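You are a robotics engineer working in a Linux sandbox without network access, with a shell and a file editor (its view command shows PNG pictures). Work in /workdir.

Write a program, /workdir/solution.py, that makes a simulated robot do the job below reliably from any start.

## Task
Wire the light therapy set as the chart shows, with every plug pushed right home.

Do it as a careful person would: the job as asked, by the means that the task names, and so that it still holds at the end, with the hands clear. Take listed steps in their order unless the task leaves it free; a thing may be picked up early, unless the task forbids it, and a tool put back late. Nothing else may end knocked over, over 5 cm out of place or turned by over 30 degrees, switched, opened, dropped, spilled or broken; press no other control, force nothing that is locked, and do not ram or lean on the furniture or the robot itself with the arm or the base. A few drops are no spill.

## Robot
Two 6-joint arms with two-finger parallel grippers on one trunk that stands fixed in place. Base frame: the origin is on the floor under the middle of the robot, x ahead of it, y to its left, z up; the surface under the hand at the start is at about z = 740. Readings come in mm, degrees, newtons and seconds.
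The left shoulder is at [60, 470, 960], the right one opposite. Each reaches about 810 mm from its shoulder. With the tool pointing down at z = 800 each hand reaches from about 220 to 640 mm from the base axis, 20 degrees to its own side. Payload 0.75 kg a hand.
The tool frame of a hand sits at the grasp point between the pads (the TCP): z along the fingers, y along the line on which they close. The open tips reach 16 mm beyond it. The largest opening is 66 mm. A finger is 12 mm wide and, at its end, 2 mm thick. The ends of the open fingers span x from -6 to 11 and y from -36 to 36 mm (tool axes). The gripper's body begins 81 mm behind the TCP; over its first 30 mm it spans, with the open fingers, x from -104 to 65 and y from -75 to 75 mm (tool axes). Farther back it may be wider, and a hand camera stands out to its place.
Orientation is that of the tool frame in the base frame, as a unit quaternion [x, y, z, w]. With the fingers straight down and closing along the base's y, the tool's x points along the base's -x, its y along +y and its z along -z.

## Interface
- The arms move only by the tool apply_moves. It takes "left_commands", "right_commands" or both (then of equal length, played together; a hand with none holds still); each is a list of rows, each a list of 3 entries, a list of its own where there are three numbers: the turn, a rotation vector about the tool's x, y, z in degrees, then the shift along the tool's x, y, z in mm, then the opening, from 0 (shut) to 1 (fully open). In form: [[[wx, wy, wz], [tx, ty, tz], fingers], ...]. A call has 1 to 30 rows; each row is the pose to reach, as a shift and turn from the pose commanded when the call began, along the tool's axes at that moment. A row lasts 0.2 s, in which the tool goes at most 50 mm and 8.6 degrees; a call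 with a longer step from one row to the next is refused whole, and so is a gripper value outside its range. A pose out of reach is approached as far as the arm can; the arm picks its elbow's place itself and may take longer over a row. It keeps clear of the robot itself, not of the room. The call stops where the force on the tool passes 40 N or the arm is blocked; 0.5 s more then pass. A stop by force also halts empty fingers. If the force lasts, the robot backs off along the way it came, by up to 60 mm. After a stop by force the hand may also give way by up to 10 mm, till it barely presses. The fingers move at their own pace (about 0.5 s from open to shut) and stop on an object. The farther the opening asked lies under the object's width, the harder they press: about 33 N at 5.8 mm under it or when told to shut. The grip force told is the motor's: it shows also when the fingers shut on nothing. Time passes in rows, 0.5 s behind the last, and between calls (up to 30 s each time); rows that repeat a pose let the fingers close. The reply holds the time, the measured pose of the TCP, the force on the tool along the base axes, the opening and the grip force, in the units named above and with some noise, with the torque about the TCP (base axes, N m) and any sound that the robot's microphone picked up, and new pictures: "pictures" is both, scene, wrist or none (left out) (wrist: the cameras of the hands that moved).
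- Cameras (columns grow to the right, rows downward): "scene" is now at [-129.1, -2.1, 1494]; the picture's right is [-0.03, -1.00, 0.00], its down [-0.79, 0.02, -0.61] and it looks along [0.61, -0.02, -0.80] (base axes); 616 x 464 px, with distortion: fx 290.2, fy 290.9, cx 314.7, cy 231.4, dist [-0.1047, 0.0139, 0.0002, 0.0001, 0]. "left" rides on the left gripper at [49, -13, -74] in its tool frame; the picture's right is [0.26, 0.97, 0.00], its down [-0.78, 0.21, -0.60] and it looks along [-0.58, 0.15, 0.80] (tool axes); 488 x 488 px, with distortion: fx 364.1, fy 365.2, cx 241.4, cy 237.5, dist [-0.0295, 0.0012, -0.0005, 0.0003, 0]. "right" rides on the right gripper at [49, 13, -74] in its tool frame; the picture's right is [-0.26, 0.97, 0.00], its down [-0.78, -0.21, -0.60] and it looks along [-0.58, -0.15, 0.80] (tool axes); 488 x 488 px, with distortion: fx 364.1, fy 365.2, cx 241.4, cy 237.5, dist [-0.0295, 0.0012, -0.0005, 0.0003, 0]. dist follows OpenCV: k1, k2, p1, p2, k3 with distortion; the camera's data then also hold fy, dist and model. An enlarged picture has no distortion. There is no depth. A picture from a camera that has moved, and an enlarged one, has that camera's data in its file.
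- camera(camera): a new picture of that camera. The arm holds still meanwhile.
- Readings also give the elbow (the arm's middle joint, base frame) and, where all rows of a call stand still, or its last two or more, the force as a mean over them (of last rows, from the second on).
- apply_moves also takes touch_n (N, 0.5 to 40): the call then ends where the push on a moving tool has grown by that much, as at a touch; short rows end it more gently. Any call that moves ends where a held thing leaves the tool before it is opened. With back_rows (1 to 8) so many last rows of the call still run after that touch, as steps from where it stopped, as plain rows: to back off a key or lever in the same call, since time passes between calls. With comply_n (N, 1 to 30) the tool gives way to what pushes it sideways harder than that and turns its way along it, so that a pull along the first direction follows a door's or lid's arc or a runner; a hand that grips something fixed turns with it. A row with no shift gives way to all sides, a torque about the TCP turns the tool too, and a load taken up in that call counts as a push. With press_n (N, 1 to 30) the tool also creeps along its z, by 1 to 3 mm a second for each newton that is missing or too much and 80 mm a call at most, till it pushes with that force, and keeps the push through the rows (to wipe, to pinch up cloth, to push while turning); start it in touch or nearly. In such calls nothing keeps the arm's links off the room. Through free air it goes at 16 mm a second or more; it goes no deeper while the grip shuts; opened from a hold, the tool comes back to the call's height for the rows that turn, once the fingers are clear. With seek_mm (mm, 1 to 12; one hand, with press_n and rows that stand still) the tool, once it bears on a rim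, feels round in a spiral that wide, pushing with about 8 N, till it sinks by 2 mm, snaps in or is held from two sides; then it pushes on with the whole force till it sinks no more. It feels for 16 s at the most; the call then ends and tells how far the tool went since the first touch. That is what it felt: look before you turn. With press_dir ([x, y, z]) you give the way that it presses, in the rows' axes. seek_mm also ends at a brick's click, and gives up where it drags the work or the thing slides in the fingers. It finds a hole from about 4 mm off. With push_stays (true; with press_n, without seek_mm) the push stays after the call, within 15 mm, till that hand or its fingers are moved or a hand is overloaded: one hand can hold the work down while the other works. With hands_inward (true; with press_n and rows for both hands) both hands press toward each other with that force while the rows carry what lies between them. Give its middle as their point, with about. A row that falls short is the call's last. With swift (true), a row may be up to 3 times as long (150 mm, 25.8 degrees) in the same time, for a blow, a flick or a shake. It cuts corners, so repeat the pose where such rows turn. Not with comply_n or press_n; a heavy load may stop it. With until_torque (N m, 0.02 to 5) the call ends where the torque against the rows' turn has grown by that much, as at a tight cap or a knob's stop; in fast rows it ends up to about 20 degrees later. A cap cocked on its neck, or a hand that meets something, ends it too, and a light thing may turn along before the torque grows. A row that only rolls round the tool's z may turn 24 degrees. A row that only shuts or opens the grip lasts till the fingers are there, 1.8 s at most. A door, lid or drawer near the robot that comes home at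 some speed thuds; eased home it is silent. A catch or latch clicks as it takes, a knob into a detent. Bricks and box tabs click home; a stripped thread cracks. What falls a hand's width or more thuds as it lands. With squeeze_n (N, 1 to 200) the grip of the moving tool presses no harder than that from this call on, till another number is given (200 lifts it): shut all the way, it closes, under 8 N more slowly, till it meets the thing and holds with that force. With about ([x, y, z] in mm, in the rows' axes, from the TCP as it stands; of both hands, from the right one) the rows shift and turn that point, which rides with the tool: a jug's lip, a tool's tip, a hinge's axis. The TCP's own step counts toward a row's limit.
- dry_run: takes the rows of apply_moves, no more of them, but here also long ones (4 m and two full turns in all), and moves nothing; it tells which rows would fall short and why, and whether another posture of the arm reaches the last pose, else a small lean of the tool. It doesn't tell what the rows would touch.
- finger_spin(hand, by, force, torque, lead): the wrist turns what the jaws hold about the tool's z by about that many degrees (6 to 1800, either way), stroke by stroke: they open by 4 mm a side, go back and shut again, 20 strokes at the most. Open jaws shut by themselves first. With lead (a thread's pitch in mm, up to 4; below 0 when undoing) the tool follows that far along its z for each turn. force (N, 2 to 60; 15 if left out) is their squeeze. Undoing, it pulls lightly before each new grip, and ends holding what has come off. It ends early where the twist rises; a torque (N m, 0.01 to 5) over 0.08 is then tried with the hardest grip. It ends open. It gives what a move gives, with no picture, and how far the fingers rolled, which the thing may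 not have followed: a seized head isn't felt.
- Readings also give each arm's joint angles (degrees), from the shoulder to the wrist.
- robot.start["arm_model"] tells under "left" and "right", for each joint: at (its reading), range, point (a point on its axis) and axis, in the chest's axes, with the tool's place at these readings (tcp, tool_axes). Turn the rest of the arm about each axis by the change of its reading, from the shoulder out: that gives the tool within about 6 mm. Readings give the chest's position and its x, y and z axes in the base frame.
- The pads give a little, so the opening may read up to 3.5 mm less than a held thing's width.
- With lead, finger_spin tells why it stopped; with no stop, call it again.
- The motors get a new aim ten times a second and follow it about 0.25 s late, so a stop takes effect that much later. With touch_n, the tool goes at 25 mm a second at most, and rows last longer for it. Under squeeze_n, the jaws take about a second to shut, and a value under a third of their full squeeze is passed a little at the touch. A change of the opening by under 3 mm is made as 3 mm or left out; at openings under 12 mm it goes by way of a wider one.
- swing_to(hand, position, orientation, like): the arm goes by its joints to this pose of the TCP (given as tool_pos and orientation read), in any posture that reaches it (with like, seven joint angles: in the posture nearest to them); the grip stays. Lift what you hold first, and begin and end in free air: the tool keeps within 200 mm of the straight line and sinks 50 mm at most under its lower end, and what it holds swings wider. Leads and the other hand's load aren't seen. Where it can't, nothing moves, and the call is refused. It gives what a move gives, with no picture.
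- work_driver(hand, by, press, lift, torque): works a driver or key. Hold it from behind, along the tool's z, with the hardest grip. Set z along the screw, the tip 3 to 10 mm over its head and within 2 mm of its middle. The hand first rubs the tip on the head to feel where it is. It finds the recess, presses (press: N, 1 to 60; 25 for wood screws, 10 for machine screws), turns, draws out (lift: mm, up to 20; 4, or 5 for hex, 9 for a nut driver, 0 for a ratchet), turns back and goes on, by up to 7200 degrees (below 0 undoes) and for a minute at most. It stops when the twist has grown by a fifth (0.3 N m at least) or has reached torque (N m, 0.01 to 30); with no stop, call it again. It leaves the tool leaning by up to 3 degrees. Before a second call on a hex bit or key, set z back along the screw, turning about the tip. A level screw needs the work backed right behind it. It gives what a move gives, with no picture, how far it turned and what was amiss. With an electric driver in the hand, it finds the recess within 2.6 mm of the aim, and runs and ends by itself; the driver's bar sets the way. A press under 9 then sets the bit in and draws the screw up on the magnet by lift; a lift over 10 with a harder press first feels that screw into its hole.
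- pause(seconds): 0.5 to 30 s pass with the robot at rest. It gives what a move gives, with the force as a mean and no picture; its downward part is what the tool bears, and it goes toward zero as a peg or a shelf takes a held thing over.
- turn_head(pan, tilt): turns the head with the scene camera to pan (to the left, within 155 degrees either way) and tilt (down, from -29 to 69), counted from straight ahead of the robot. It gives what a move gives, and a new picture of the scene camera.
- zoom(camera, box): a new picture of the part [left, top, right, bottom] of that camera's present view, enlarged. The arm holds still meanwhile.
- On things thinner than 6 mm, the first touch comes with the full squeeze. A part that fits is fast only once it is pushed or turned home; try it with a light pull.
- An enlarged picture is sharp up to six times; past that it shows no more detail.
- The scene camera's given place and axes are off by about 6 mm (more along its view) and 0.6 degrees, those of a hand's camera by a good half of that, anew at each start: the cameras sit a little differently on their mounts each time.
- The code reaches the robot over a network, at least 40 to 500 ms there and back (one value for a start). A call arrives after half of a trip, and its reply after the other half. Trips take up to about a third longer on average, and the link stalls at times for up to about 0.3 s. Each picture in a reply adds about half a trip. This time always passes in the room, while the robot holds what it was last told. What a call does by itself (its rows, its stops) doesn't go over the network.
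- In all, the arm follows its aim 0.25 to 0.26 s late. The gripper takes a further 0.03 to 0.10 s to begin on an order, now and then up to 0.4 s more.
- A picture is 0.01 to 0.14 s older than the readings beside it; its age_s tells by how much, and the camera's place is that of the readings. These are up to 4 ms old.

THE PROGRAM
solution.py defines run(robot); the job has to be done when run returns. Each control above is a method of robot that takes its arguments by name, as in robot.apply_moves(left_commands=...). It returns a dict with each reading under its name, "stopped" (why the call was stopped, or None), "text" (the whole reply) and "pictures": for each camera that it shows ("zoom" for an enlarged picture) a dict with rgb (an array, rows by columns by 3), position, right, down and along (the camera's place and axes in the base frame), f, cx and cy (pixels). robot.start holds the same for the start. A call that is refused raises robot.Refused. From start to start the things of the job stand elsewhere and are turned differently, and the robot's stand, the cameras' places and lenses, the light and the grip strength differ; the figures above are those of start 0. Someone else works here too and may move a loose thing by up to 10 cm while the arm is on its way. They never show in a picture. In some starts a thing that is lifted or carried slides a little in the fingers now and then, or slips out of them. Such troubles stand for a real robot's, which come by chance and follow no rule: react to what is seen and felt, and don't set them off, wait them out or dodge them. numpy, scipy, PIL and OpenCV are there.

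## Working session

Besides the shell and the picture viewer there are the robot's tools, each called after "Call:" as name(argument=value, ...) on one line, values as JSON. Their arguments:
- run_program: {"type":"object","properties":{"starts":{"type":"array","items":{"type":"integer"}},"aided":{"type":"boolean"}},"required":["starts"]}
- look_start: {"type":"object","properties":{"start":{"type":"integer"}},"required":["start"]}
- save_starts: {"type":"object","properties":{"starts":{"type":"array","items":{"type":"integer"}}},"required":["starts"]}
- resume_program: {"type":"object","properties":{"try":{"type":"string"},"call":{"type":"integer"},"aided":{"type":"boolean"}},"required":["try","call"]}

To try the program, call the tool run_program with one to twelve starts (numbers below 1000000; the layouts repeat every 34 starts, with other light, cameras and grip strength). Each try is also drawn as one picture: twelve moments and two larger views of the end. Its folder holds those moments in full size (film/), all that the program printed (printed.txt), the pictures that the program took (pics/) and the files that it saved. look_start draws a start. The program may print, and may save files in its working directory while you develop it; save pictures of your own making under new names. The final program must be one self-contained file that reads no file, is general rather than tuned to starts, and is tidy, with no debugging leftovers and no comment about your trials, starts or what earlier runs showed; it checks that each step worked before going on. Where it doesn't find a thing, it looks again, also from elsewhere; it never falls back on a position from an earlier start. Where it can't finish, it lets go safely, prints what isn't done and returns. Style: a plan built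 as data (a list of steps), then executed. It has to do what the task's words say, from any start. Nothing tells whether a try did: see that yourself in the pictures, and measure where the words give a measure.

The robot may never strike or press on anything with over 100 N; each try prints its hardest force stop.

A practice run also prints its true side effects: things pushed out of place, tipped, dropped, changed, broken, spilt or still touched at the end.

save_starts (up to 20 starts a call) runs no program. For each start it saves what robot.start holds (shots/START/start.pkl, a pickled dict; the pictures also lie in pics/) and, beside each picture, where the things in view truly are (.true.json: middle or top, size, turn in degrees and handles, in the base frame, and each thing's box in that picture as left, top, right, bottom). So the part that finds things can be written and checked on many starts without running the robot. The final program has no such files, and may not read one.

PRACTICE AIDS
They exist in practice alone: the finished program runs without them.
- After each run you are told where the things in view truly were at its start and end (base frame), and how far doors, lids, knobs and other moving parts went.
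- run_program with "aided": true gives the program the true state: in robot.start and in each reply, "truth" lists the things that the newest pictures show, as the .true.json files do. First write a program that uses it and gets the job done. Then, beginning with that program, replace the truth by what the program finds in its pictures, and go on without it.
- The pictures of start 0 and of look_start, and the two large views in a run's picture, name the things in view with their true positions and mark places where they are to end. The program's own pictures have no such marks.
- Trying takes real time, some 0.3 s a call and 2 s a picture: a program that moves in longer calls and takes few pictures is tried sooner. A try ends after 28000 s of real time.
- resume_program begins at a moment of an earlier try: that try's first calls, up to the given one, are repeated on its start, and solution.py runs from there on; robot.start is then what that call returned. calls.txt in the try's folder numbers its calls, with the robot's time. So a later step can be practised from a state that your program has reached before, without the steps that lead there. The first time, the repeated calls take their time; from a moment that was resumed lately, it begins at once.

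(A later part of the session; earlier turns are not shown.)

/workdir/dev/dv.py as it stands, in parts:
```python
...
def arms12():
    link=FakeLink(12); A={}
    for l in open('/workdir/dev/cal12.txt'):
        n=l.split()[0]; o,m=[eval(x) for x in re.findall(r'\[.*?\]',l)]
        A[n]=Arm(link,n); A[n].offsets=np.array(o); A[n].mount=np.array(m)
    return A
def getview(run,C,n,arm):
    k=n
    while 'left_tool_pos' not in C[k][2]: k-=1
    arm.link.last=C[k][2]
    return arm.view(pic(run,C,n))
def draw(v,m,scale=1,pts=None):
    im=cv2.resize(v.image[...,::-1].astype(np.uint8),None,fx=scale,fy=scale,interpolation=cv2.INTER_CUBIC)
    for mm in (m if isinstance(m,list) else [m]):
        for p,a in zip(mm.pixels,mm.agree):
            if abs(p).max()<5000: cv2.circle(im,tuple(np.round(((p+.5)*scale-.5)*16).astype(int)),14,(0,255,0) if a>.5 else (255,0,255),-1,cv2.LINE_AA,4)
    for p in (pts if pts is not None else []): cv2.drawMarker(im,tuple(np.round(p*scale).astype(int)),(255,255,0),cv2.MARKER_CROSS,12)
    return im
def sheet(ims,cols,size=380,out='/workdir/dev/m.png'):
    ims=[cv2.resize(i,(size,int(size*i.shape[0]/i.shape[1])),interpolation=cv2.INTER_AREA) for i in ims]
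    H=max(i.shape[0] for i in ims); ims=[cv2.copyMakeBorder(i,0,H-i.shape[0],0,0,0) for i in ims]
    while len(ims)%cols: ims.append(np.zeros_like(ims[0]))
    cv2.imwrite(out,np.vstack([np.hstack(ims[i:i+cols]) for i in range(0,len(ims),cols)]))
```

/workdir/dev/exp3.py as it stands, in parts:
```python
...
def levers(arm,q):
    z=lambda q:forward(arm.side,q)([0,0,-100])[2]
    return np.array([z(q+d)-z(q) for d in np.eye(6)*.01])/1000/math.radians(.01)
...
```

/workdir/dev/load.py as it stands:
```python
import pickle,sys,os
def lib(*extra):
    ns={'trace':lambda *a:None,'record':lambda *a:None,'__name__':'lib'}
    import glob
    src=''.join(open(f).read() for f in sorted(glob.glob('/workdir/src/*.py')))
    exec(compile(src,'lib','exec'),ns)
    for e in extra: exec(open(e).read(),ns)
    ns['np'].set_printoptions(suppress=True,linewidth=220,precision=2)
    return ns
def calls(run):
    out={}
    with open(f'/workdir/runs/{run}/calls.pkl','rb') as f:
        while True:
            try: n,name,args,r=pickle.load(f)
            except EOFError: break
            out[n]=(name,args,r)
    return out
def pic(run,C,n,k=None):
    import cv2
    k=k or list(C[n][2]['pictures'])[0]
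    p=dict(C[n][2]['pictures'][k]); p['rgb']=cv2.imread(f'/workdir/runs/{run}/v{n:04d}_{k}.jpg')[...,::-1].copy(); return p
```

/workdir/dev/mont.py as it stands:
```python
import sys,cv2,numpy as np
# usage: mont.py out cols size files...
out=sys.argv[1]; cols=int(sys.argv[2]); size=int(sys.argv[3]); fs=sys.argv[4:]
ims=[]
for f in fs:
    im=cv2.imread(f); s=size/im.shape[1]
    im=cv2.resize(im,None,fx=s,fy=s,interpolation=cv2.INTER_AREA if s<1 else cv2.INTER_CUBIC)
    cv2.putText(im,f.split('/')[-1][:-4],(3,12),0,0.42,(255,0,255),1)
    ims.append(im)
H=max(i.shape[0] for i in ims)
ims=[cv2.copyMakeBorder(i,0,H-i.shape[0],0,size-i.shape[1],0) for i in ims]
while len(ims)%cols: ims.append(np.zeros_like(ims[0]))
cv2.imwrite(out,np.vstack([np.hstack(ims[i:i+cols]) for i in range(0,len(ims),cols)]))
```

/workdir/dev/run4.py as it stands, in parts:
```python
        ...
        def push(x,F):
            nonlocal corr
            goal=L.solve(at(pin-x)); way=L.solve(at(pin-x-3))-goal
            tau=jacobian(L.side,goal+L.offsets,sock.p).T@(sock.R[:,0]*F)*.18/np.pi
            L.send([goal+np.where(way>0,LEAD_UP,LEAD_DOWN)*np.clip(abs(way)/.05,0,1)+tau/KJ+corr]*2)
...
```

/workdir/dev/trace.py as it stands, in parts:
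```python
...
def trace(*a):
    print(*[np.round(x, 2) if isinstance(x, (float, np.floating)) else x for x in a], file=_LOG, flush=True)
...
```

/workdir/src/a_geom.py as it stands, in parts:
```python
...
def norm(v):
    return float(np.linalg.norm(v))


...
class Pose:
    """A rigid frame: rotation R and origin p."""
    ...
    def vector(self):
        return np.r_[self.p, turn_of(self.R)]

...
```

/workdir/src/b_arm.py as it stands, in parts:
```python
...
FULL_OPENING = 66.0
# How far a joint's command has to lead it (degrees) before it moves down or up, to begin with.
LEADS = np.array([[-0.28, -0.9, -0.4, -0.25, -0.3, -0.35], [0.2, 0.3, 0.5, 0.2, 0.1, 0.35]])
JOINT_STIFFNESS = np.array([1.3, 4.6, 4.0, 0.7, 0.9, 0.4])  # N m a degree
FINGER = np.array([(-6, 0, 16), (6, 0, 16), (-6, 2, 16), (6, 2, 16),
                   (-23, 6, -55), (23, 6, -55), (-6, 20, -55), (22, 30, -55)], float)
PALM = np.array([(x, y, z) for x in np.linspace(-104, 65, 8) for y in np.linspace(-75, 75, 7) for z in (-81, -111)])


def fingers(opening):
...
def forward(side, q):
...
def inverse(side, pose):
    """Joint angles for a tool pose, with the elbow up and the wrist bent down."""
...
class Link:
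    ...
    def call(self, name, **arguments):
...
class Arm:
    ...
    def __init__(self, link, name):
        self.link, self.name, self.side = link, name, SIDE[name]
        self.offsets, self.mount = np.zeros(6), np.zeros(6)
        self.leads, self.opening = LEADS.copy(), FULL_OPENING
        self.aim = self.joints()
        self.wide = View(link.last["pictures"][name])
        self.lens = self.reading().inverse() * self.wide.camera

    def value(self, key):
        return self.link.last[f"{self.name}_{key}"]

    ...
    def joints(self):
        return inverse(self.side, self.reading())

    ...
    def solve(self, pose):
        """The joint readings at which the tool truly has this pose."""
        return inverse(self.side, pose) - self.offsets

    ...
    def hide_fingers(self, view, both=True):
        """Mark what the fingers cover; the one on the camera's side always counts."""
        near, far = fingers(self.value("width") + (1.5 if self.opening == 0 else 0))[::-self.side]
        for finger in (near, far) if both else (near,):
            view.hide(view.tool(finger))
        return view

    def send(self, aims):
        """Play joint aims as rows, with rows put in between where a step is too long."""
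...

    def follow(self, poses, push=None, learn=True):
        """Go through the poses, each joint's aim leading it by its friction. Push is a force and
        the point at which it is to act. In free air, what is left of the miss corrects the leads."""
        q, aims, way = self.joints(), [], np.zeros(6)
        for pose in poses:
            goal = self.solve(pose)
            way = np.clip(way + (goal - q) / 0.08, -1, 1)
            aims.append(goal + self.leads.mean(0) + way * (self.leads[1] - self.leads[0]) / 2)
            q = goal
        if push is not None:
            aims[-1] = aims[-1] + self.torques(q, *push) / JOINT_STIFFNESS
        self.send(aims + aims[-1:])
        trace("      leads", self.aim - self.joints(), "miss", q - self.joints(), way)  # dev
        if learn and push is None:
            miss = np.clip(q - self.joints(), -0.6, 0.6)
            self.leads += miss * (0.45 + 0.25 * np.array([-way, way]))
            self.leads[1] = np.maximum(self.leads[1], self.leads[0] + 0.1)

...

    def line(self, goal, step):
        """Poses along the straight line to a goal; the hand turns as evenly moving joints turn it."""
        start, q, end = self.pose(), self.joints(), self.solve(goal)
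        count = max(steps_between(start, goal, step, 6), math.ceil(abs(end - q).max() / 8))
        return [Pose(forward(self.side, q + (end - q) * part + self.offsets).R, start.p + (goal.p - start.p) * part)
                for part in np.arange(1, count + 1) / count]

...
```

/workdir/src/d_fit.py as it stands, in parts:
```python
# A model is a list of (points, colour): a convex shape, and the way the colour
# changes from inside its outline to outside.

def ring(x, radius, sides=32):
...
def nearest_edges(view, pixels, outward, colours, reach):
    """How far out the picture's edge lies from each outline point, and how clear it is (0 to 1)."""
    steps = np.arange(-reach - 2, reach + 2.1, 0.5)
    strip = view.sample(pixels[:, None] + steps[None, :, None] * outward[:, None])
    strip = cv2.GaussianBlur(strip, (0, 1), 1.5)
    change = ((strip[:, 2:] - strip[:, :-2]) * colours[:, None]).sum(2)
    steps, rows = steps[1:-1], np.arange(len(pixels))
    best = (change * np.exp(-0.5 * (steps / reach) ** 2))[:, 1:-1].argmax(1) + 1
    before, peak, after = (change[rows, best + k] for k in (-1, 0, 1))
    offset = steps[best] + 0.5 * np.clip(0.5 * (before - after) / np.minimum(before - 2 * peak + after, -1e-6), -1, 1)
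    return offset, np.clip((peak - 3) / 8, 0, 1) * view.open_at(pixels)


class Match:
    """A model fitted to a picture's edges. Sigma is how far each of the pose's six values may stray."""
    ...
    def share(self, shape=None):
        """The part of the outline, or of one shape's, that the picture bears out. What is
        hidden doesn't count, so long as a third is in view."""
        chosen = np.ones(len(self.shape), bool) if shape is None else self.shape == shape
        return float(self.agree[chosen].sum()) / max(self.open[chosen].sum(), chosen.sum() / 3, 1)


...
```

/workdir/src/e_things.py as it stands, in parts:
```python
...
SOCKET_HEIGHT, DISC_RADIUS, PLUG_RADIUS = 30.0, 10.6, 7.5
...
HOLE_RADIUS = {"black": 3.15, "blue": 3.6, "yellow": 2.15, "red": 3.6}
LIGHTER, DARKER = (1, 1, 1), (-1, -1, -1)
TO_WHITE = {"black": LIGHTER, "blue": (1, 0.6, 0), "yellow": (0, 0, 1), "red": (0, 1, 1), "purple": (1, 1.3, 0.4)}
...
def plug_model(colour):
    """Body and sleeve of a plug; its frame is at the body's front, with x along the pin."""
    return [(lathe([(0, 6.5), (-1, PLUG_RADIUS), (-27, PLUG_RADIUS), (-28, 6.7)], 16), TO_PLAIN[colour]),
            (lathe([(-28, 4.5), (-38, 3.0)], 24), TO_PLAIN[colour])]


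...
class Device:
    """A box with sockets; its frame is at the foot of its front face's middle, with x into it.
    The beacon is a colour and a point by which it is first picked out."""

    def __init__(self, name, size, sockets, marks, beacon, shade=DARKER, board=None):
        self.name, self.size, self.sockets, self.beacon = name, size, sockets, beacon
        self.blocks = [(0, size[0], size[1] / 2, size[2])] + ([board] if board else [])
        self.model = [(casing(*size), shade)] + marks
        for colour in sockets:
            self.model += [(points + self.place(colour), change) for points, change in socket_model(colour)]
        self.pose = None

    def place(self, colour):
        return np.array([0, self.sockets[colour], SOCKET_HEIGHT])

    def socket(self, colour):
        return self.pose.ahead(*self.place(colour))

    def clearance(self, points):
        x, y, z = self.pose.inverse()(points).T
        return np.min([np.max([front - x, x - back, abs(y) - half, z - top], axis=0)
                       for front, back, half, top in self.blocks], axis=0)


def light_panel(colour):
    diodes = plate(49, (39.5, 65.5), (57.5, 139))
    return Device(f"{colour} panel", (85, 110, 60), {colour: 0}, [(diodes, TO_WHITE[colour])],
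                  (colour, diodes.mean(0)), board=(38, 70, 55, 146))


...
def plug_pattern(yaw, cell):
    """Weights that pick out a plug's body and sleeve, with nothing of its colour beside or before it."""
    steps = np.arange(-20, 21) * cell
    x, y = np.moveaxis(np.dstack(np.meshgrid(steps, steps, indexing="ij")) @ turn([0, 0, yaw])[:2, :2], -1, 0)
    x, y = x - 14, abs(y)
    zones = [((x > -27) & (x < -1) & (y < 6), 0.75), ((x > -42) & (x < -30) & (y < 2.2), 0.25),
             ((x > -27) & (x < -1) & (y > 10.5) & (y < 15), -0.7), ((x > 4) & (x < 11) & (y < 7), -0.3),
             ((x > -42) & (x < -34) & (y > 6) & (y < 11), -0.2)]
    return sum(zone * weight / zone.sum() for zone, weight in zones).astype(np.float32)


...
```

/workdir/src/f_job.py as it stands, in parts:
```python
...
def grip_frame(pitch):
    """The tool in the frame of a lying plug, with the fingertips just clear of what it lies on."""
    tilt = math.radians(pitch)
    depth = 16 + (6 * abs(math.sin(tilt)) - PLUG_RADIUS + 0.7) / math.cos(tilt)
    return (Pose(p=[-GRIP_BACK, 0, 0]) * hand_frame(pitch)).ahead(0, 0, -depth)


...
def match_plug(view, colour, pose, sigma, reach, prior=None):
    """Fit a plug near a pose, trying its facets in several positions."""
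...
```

```bash
cd /workdir && cp -r src dev/src_ctx2 && python3 - <<'EOF'
import re
s=open('src/b_arm.py').read()
s=s.replace('''# How far a joint's command has to lead it (degrees) before it moves down or up, to begin with.
LEADS = np.array([[-0.28, -0.9, -0.4, -0.25, -0.3, -0.35], [0.2, 0.3, 0.5, 0.2, 0.1, 0.35]])
JOINT_STIFFNESS = np.array([1.3, 4.6, 4.0, 0.7, 0.9, 0.4])  # N m a degree
''','''JOINT_STIFFNESS = np.array([1.3, 4.6, 4.0, 0.7, 0.9, 0.4])  # N m a degree
JOINT_SAG = np.array([0, 2.9, 1.8, 6.0, 2.0, 0])  # degrees for each metre of the hand's lever
JOINT_FRICTION = np.array([0.3, 0, 0.45, 0.17, 0.17, 0.3])  # degrees by which a moving joint trails its aim
LOAD_FRICTION = np.array([0, 1.5, 0, 0, 0, 0])  # the same, for each metre of the hand's lever
''')
s=s.replace('''PALM = np.array([(x, y, z) for x in np.linspace(-104, 65, 8) for y in np.linspace(-75, 75, 7) for z in (-81, -111)])
''','''PALM = np.array([(x, y, z) for x in np.linspace(-104, 65, 8) for y in np.linspace(-75, 75, 7) for z in (-81, -111)]
                + [(68, y, -62) for y in (-35, 35)])
''')
s=s.replace('''        self.leads, self.opening = LEADS.copy(), FULL_OPENING
        self.aim = self.joints()
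''','''        self.bias, self.friction = np.zeros(6), JOINT_FRICTION.copy()
        self.aim, self.aim_known, self.opening = self.joints(), False, FULL_OPENING
''')
s=s.replace('''                self.aim = self.joints()
                raise''','''                self.aim, self.aim_known = self.joints(), False
                raise''')
i=s.index('    def follow('); j=s.index('    def line(')
s=s[:i]+'''    def levers(self, q, point):
        """How far (m) a point that rides with the tool moves for a radian of each joint."""
        local = forward(self.side, q + self.offsets).inverse()(point)
        shifts = [forward(self.side, q + self.offsets + d)(local) - point for d in np.eye(6) * 0.01]
        return np.array(shifts) / 1000 / math.radians(0.01)

    def follow(self, poses, push=None, learn=True):
        """Go through the poses, each joint's aim leading it by its sag and friction. Push is a force
        and the point at which it is to act. In free air, what is left of the miss corrects the leads."""
        q, aims, way = self.joints(), [], np.zeros(6)
        for pose in poses:
            goal, lever = self.solve(pose), self.levers(self.solve(pose), pose([0, 0, -100]))[:, 2]
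            way = np.clip(way + (goal - q) / 0.08, -1, 1)
            aims.append(goal + JOINT_SAG * lever + self.bias + way * (self.friction + LOAD_FRICTION * abs(lever)))
            if push is not None:
                aims[-1] += self.levers(goal, push[1]) @ push[0] / JOINT_STIFFNESS
            q = goal
        self.send(aims + aims[-1:])
        trace("      leads", _N[0], self.name, int(learn and push is None), *q, *way, *lever, *(self.aim - self.joints()), *self.bias, *self.friction)
        if learn and push is None:
            miss = np.clip(q - self.joints(), -0.6, 0.6)
            self.bias += 0.25 * miss
            self.friction += 0.15 * miss * way

    def swing(self, pose):
        """Go by the joints to a pose, after which the aim is known exactly."""
        aim = self.solve(pose)
        reading = forward(self.side, aim)
        self.link.call("swing_to", hand=self.name, position=reading.p.tolist(), like=list(self.value("joint angles")),
                       orientation=Rotation.from_matrix(reading.R).as_quat().tolist())
        self.aim, self.aim_known = aim, True

'''+s[j:]
open('src/b_arm.py','w').write(s)

s=open('src/e_things.py').read()
s=s.replace("    steps = np.arange(-20, 21) * cell\n","    steps = np.arange(-round(30 / cell), round(30 / cell) + 1) * cell\n")
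s=s.replace('''        self.blocks = [(0, size[0], size[1] / 2, size[2])] + ([board] if board else [])
''','''        self.blocks = [(0, size[0], 0, size[1] / 2, size[2])] + ([board] if board else [])
''')
s=s.replace('''        self.pose = None

    def place''','''        self.pose, self.entered, self.home = None, set(), set()

    def place''')
s=s.replace('''        x, y, z = self.pose.inverse()(points).T
        return np.min([np.max([front - x, x - back, abs(y) - half, z - top], axis=0)
                       for front, back, half, top in self.blocks], axis=0)
''','''        """How far each point lies from the device and the plugs that are home in it."""
        x, y, z = self.pose.inverse()(points).T
        plugs = [(-38, 0, self.sockets[colour], PLUG_RADIUS, SOCKET_HEIGHT + PLUG_RADIUS) for colour in self.home]
        return np.min([np.max([front - x, x - back, abs(y - middle) - half, z - top], axis=0)
                       for front, back, middle, half, top in self.blocks + plugs], axis=0)
''')
s=s.replace("board=(38, 70, 55, 146))","board=(38, 70, 0, 55, 146))")
s=s.replace('''    The beacon is a colour and a point by which it is first picked out."""''','''    The beacon is a colour and a point by which it is first picked out. It keeps the colours
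    of the plugs whose pins have entered it, and of those that are home."""''')
open('src/e_things.py','w').write(s)
EOF
grep -n "sight\|s011" runs/013_start12/trace.txt | sed -n '7,14p'; python3 dev/mont.py dev/m.png 3 488 runs/013_start12/v0103_left.jpg runs/013_start12/s0115.jpg runs/013_start12/s0118.jpg
```

```text
211:sight socket [np.float64(0.7), np.float64(0.81), np.float64(0.91)] [-1.29  0.18  0.78]
212:  [s0115]
215:sight plug 0.35 0.75 [ 0.25  0.02 -0.04  0.01 -0.56 -0.13]
216:sight socket [np.float64(0.62), np.float64(0.67), np.float64(0.77)] [-0.02 -0.29  0.07]
217:  [s0118]
218:#118 sighted tip [-19.93  -0.59  -0.39] tilt [-0.89  0.47] F [-5.79  5.09  2.83] [('black plug', [473, 346, 771]), ('power pack', [563, 379, 771])]
292:sight plug 0.95 0.52 [ 1.29  0.34 -0.59  0.    0.1   0.49]
293:sight socket [np.float64(0.97), np.float64(0.61), np.float64(0.82)] [ 0.1  -0.42  0.43]
```

View /workdir/dev/m.png

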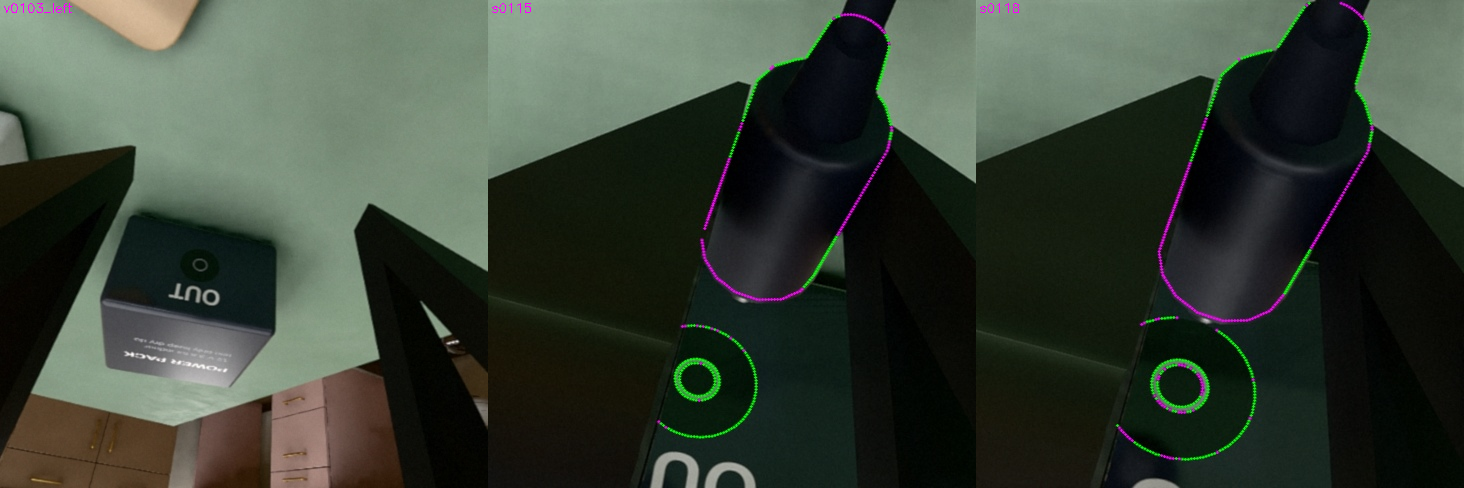

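```bash
cd /workdir && python3 - <<'EOF'
s=open('src/d_fit.py').read()
s=s.replace('''# changes from inside its outline to outside.
''','''# changes from inside its outline to outside (all zeros: it may change any way).
''')
s=s.replace('''    change = ((strip[:, 2:] - strip[:, :-2]) * colours[:, None]).sum(2)
''','''    change = strip[:, 2:] - strip[:, :-2]
    change = np.where(colours.any(1)[:, None], (change * colours[:, None]).sum(2), np.linalg.norm(change, axis=2))
''')
open('src/d_fit.py','w').write(s)
s=open('src/e_things.py').read()
s=s.replace('''LIGHTER, DARKER = (1, 1, 1), (-1, -1, -1)''','''LIGHTER, DARKER, EITHER = (1, 1, 1), (-1, -1, -1), (0, 0, 0)''')
open('src/e_things.py','w').write(s)
EOF
cat > dev/t21.py <<'EOF'
exec(open('/workdir/dev/dv.py').read())
run='013_start12'; C=calls(run); A=arms12(); arm=A['left']; arm.opening=0
arm.offsets=np.array([-1.69,-0.13,0.21,4.3,-0.16,-1.14]); arm.mount=np.array([1.44,-2.41,-0.51,0.03,0.07,0.02])
ims=[]
for n,pitch,p in ((63,25,[-15.5,0,18.88]),(66,25,[-15.5,0,18.88]),(115,20,[-14.64,0,16.44]),(118,20,[-14.64,0,16.44])):
    v=getview(run,C,n,arm); arm.hide_fingers(v,both=False)
    held=Pose(grip_frame(pitch).inverse().R,p); P=v.tool*held
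    m=match_plug(v,'black',P,(3,1,2,8,4,.5),30)
    model=[(plug_model('black')[0][0],EITHER),plug_model('black')[1]]
    m2=Match(v,model,m.pose,(3,1,2,8,4,.5),(4,3,2,2),solid=True,prior=m.pose)
    for k in (m,m2): print(n,k.share(0),k.share(1),(P.inverse()*k.pose).vector(),(P.inverse()*k.pose)([10,0,0])); ims.append(draw(v,k))
sheet(ims,4,400)
EOF
python3 dev/t21.py
```

```text
63 0.49018362901685814 0.6461335147202484 [ 0.06  0.66  0.01 -0.21  0.05 -0.41] [10.06  0.58  0.  ]
63 0.5768232796004299 0.6147122930729946 [-0.15  0.65  0.11 -0.06  0.22 -0.36] [9.85 0.59 0.07]
66 0.3943340007306155 0.6291753149529348 [ 0.14  0.64 -0.02 -2.04 -0.03 -0.45] [10.14  0.56 -0.01]
66 0.5181847107898415 0.6075965347034499 [-0.02  0.61  0.09 -2.04  0.   -0.47] [9.98 0.53 0.09]
115 0.3683062034062236 0.6233832848464701 [ 1.27  0.73 -0.56 -3.57  0.76 -0.5 ] [11.27  0.63 -0.69]
115 0.5294079807518052 0.5611329700975043 [ 0.64  0.64  0.43 -2.63  0.24 -0.4 ] [10.64  0.57  0.39]
118 0.3429354595296005 0.7015185499973255 [ 1.34  0.76 -0.63 -3.83  0.74 -0.46] [11.34  0.68 -0.76]
118 0.5365580740939719 0.6305321798541829 [ 0.64  0.69  0.41 -2.02  0.27 -0.29] [10.64  0.64  0.37]
```

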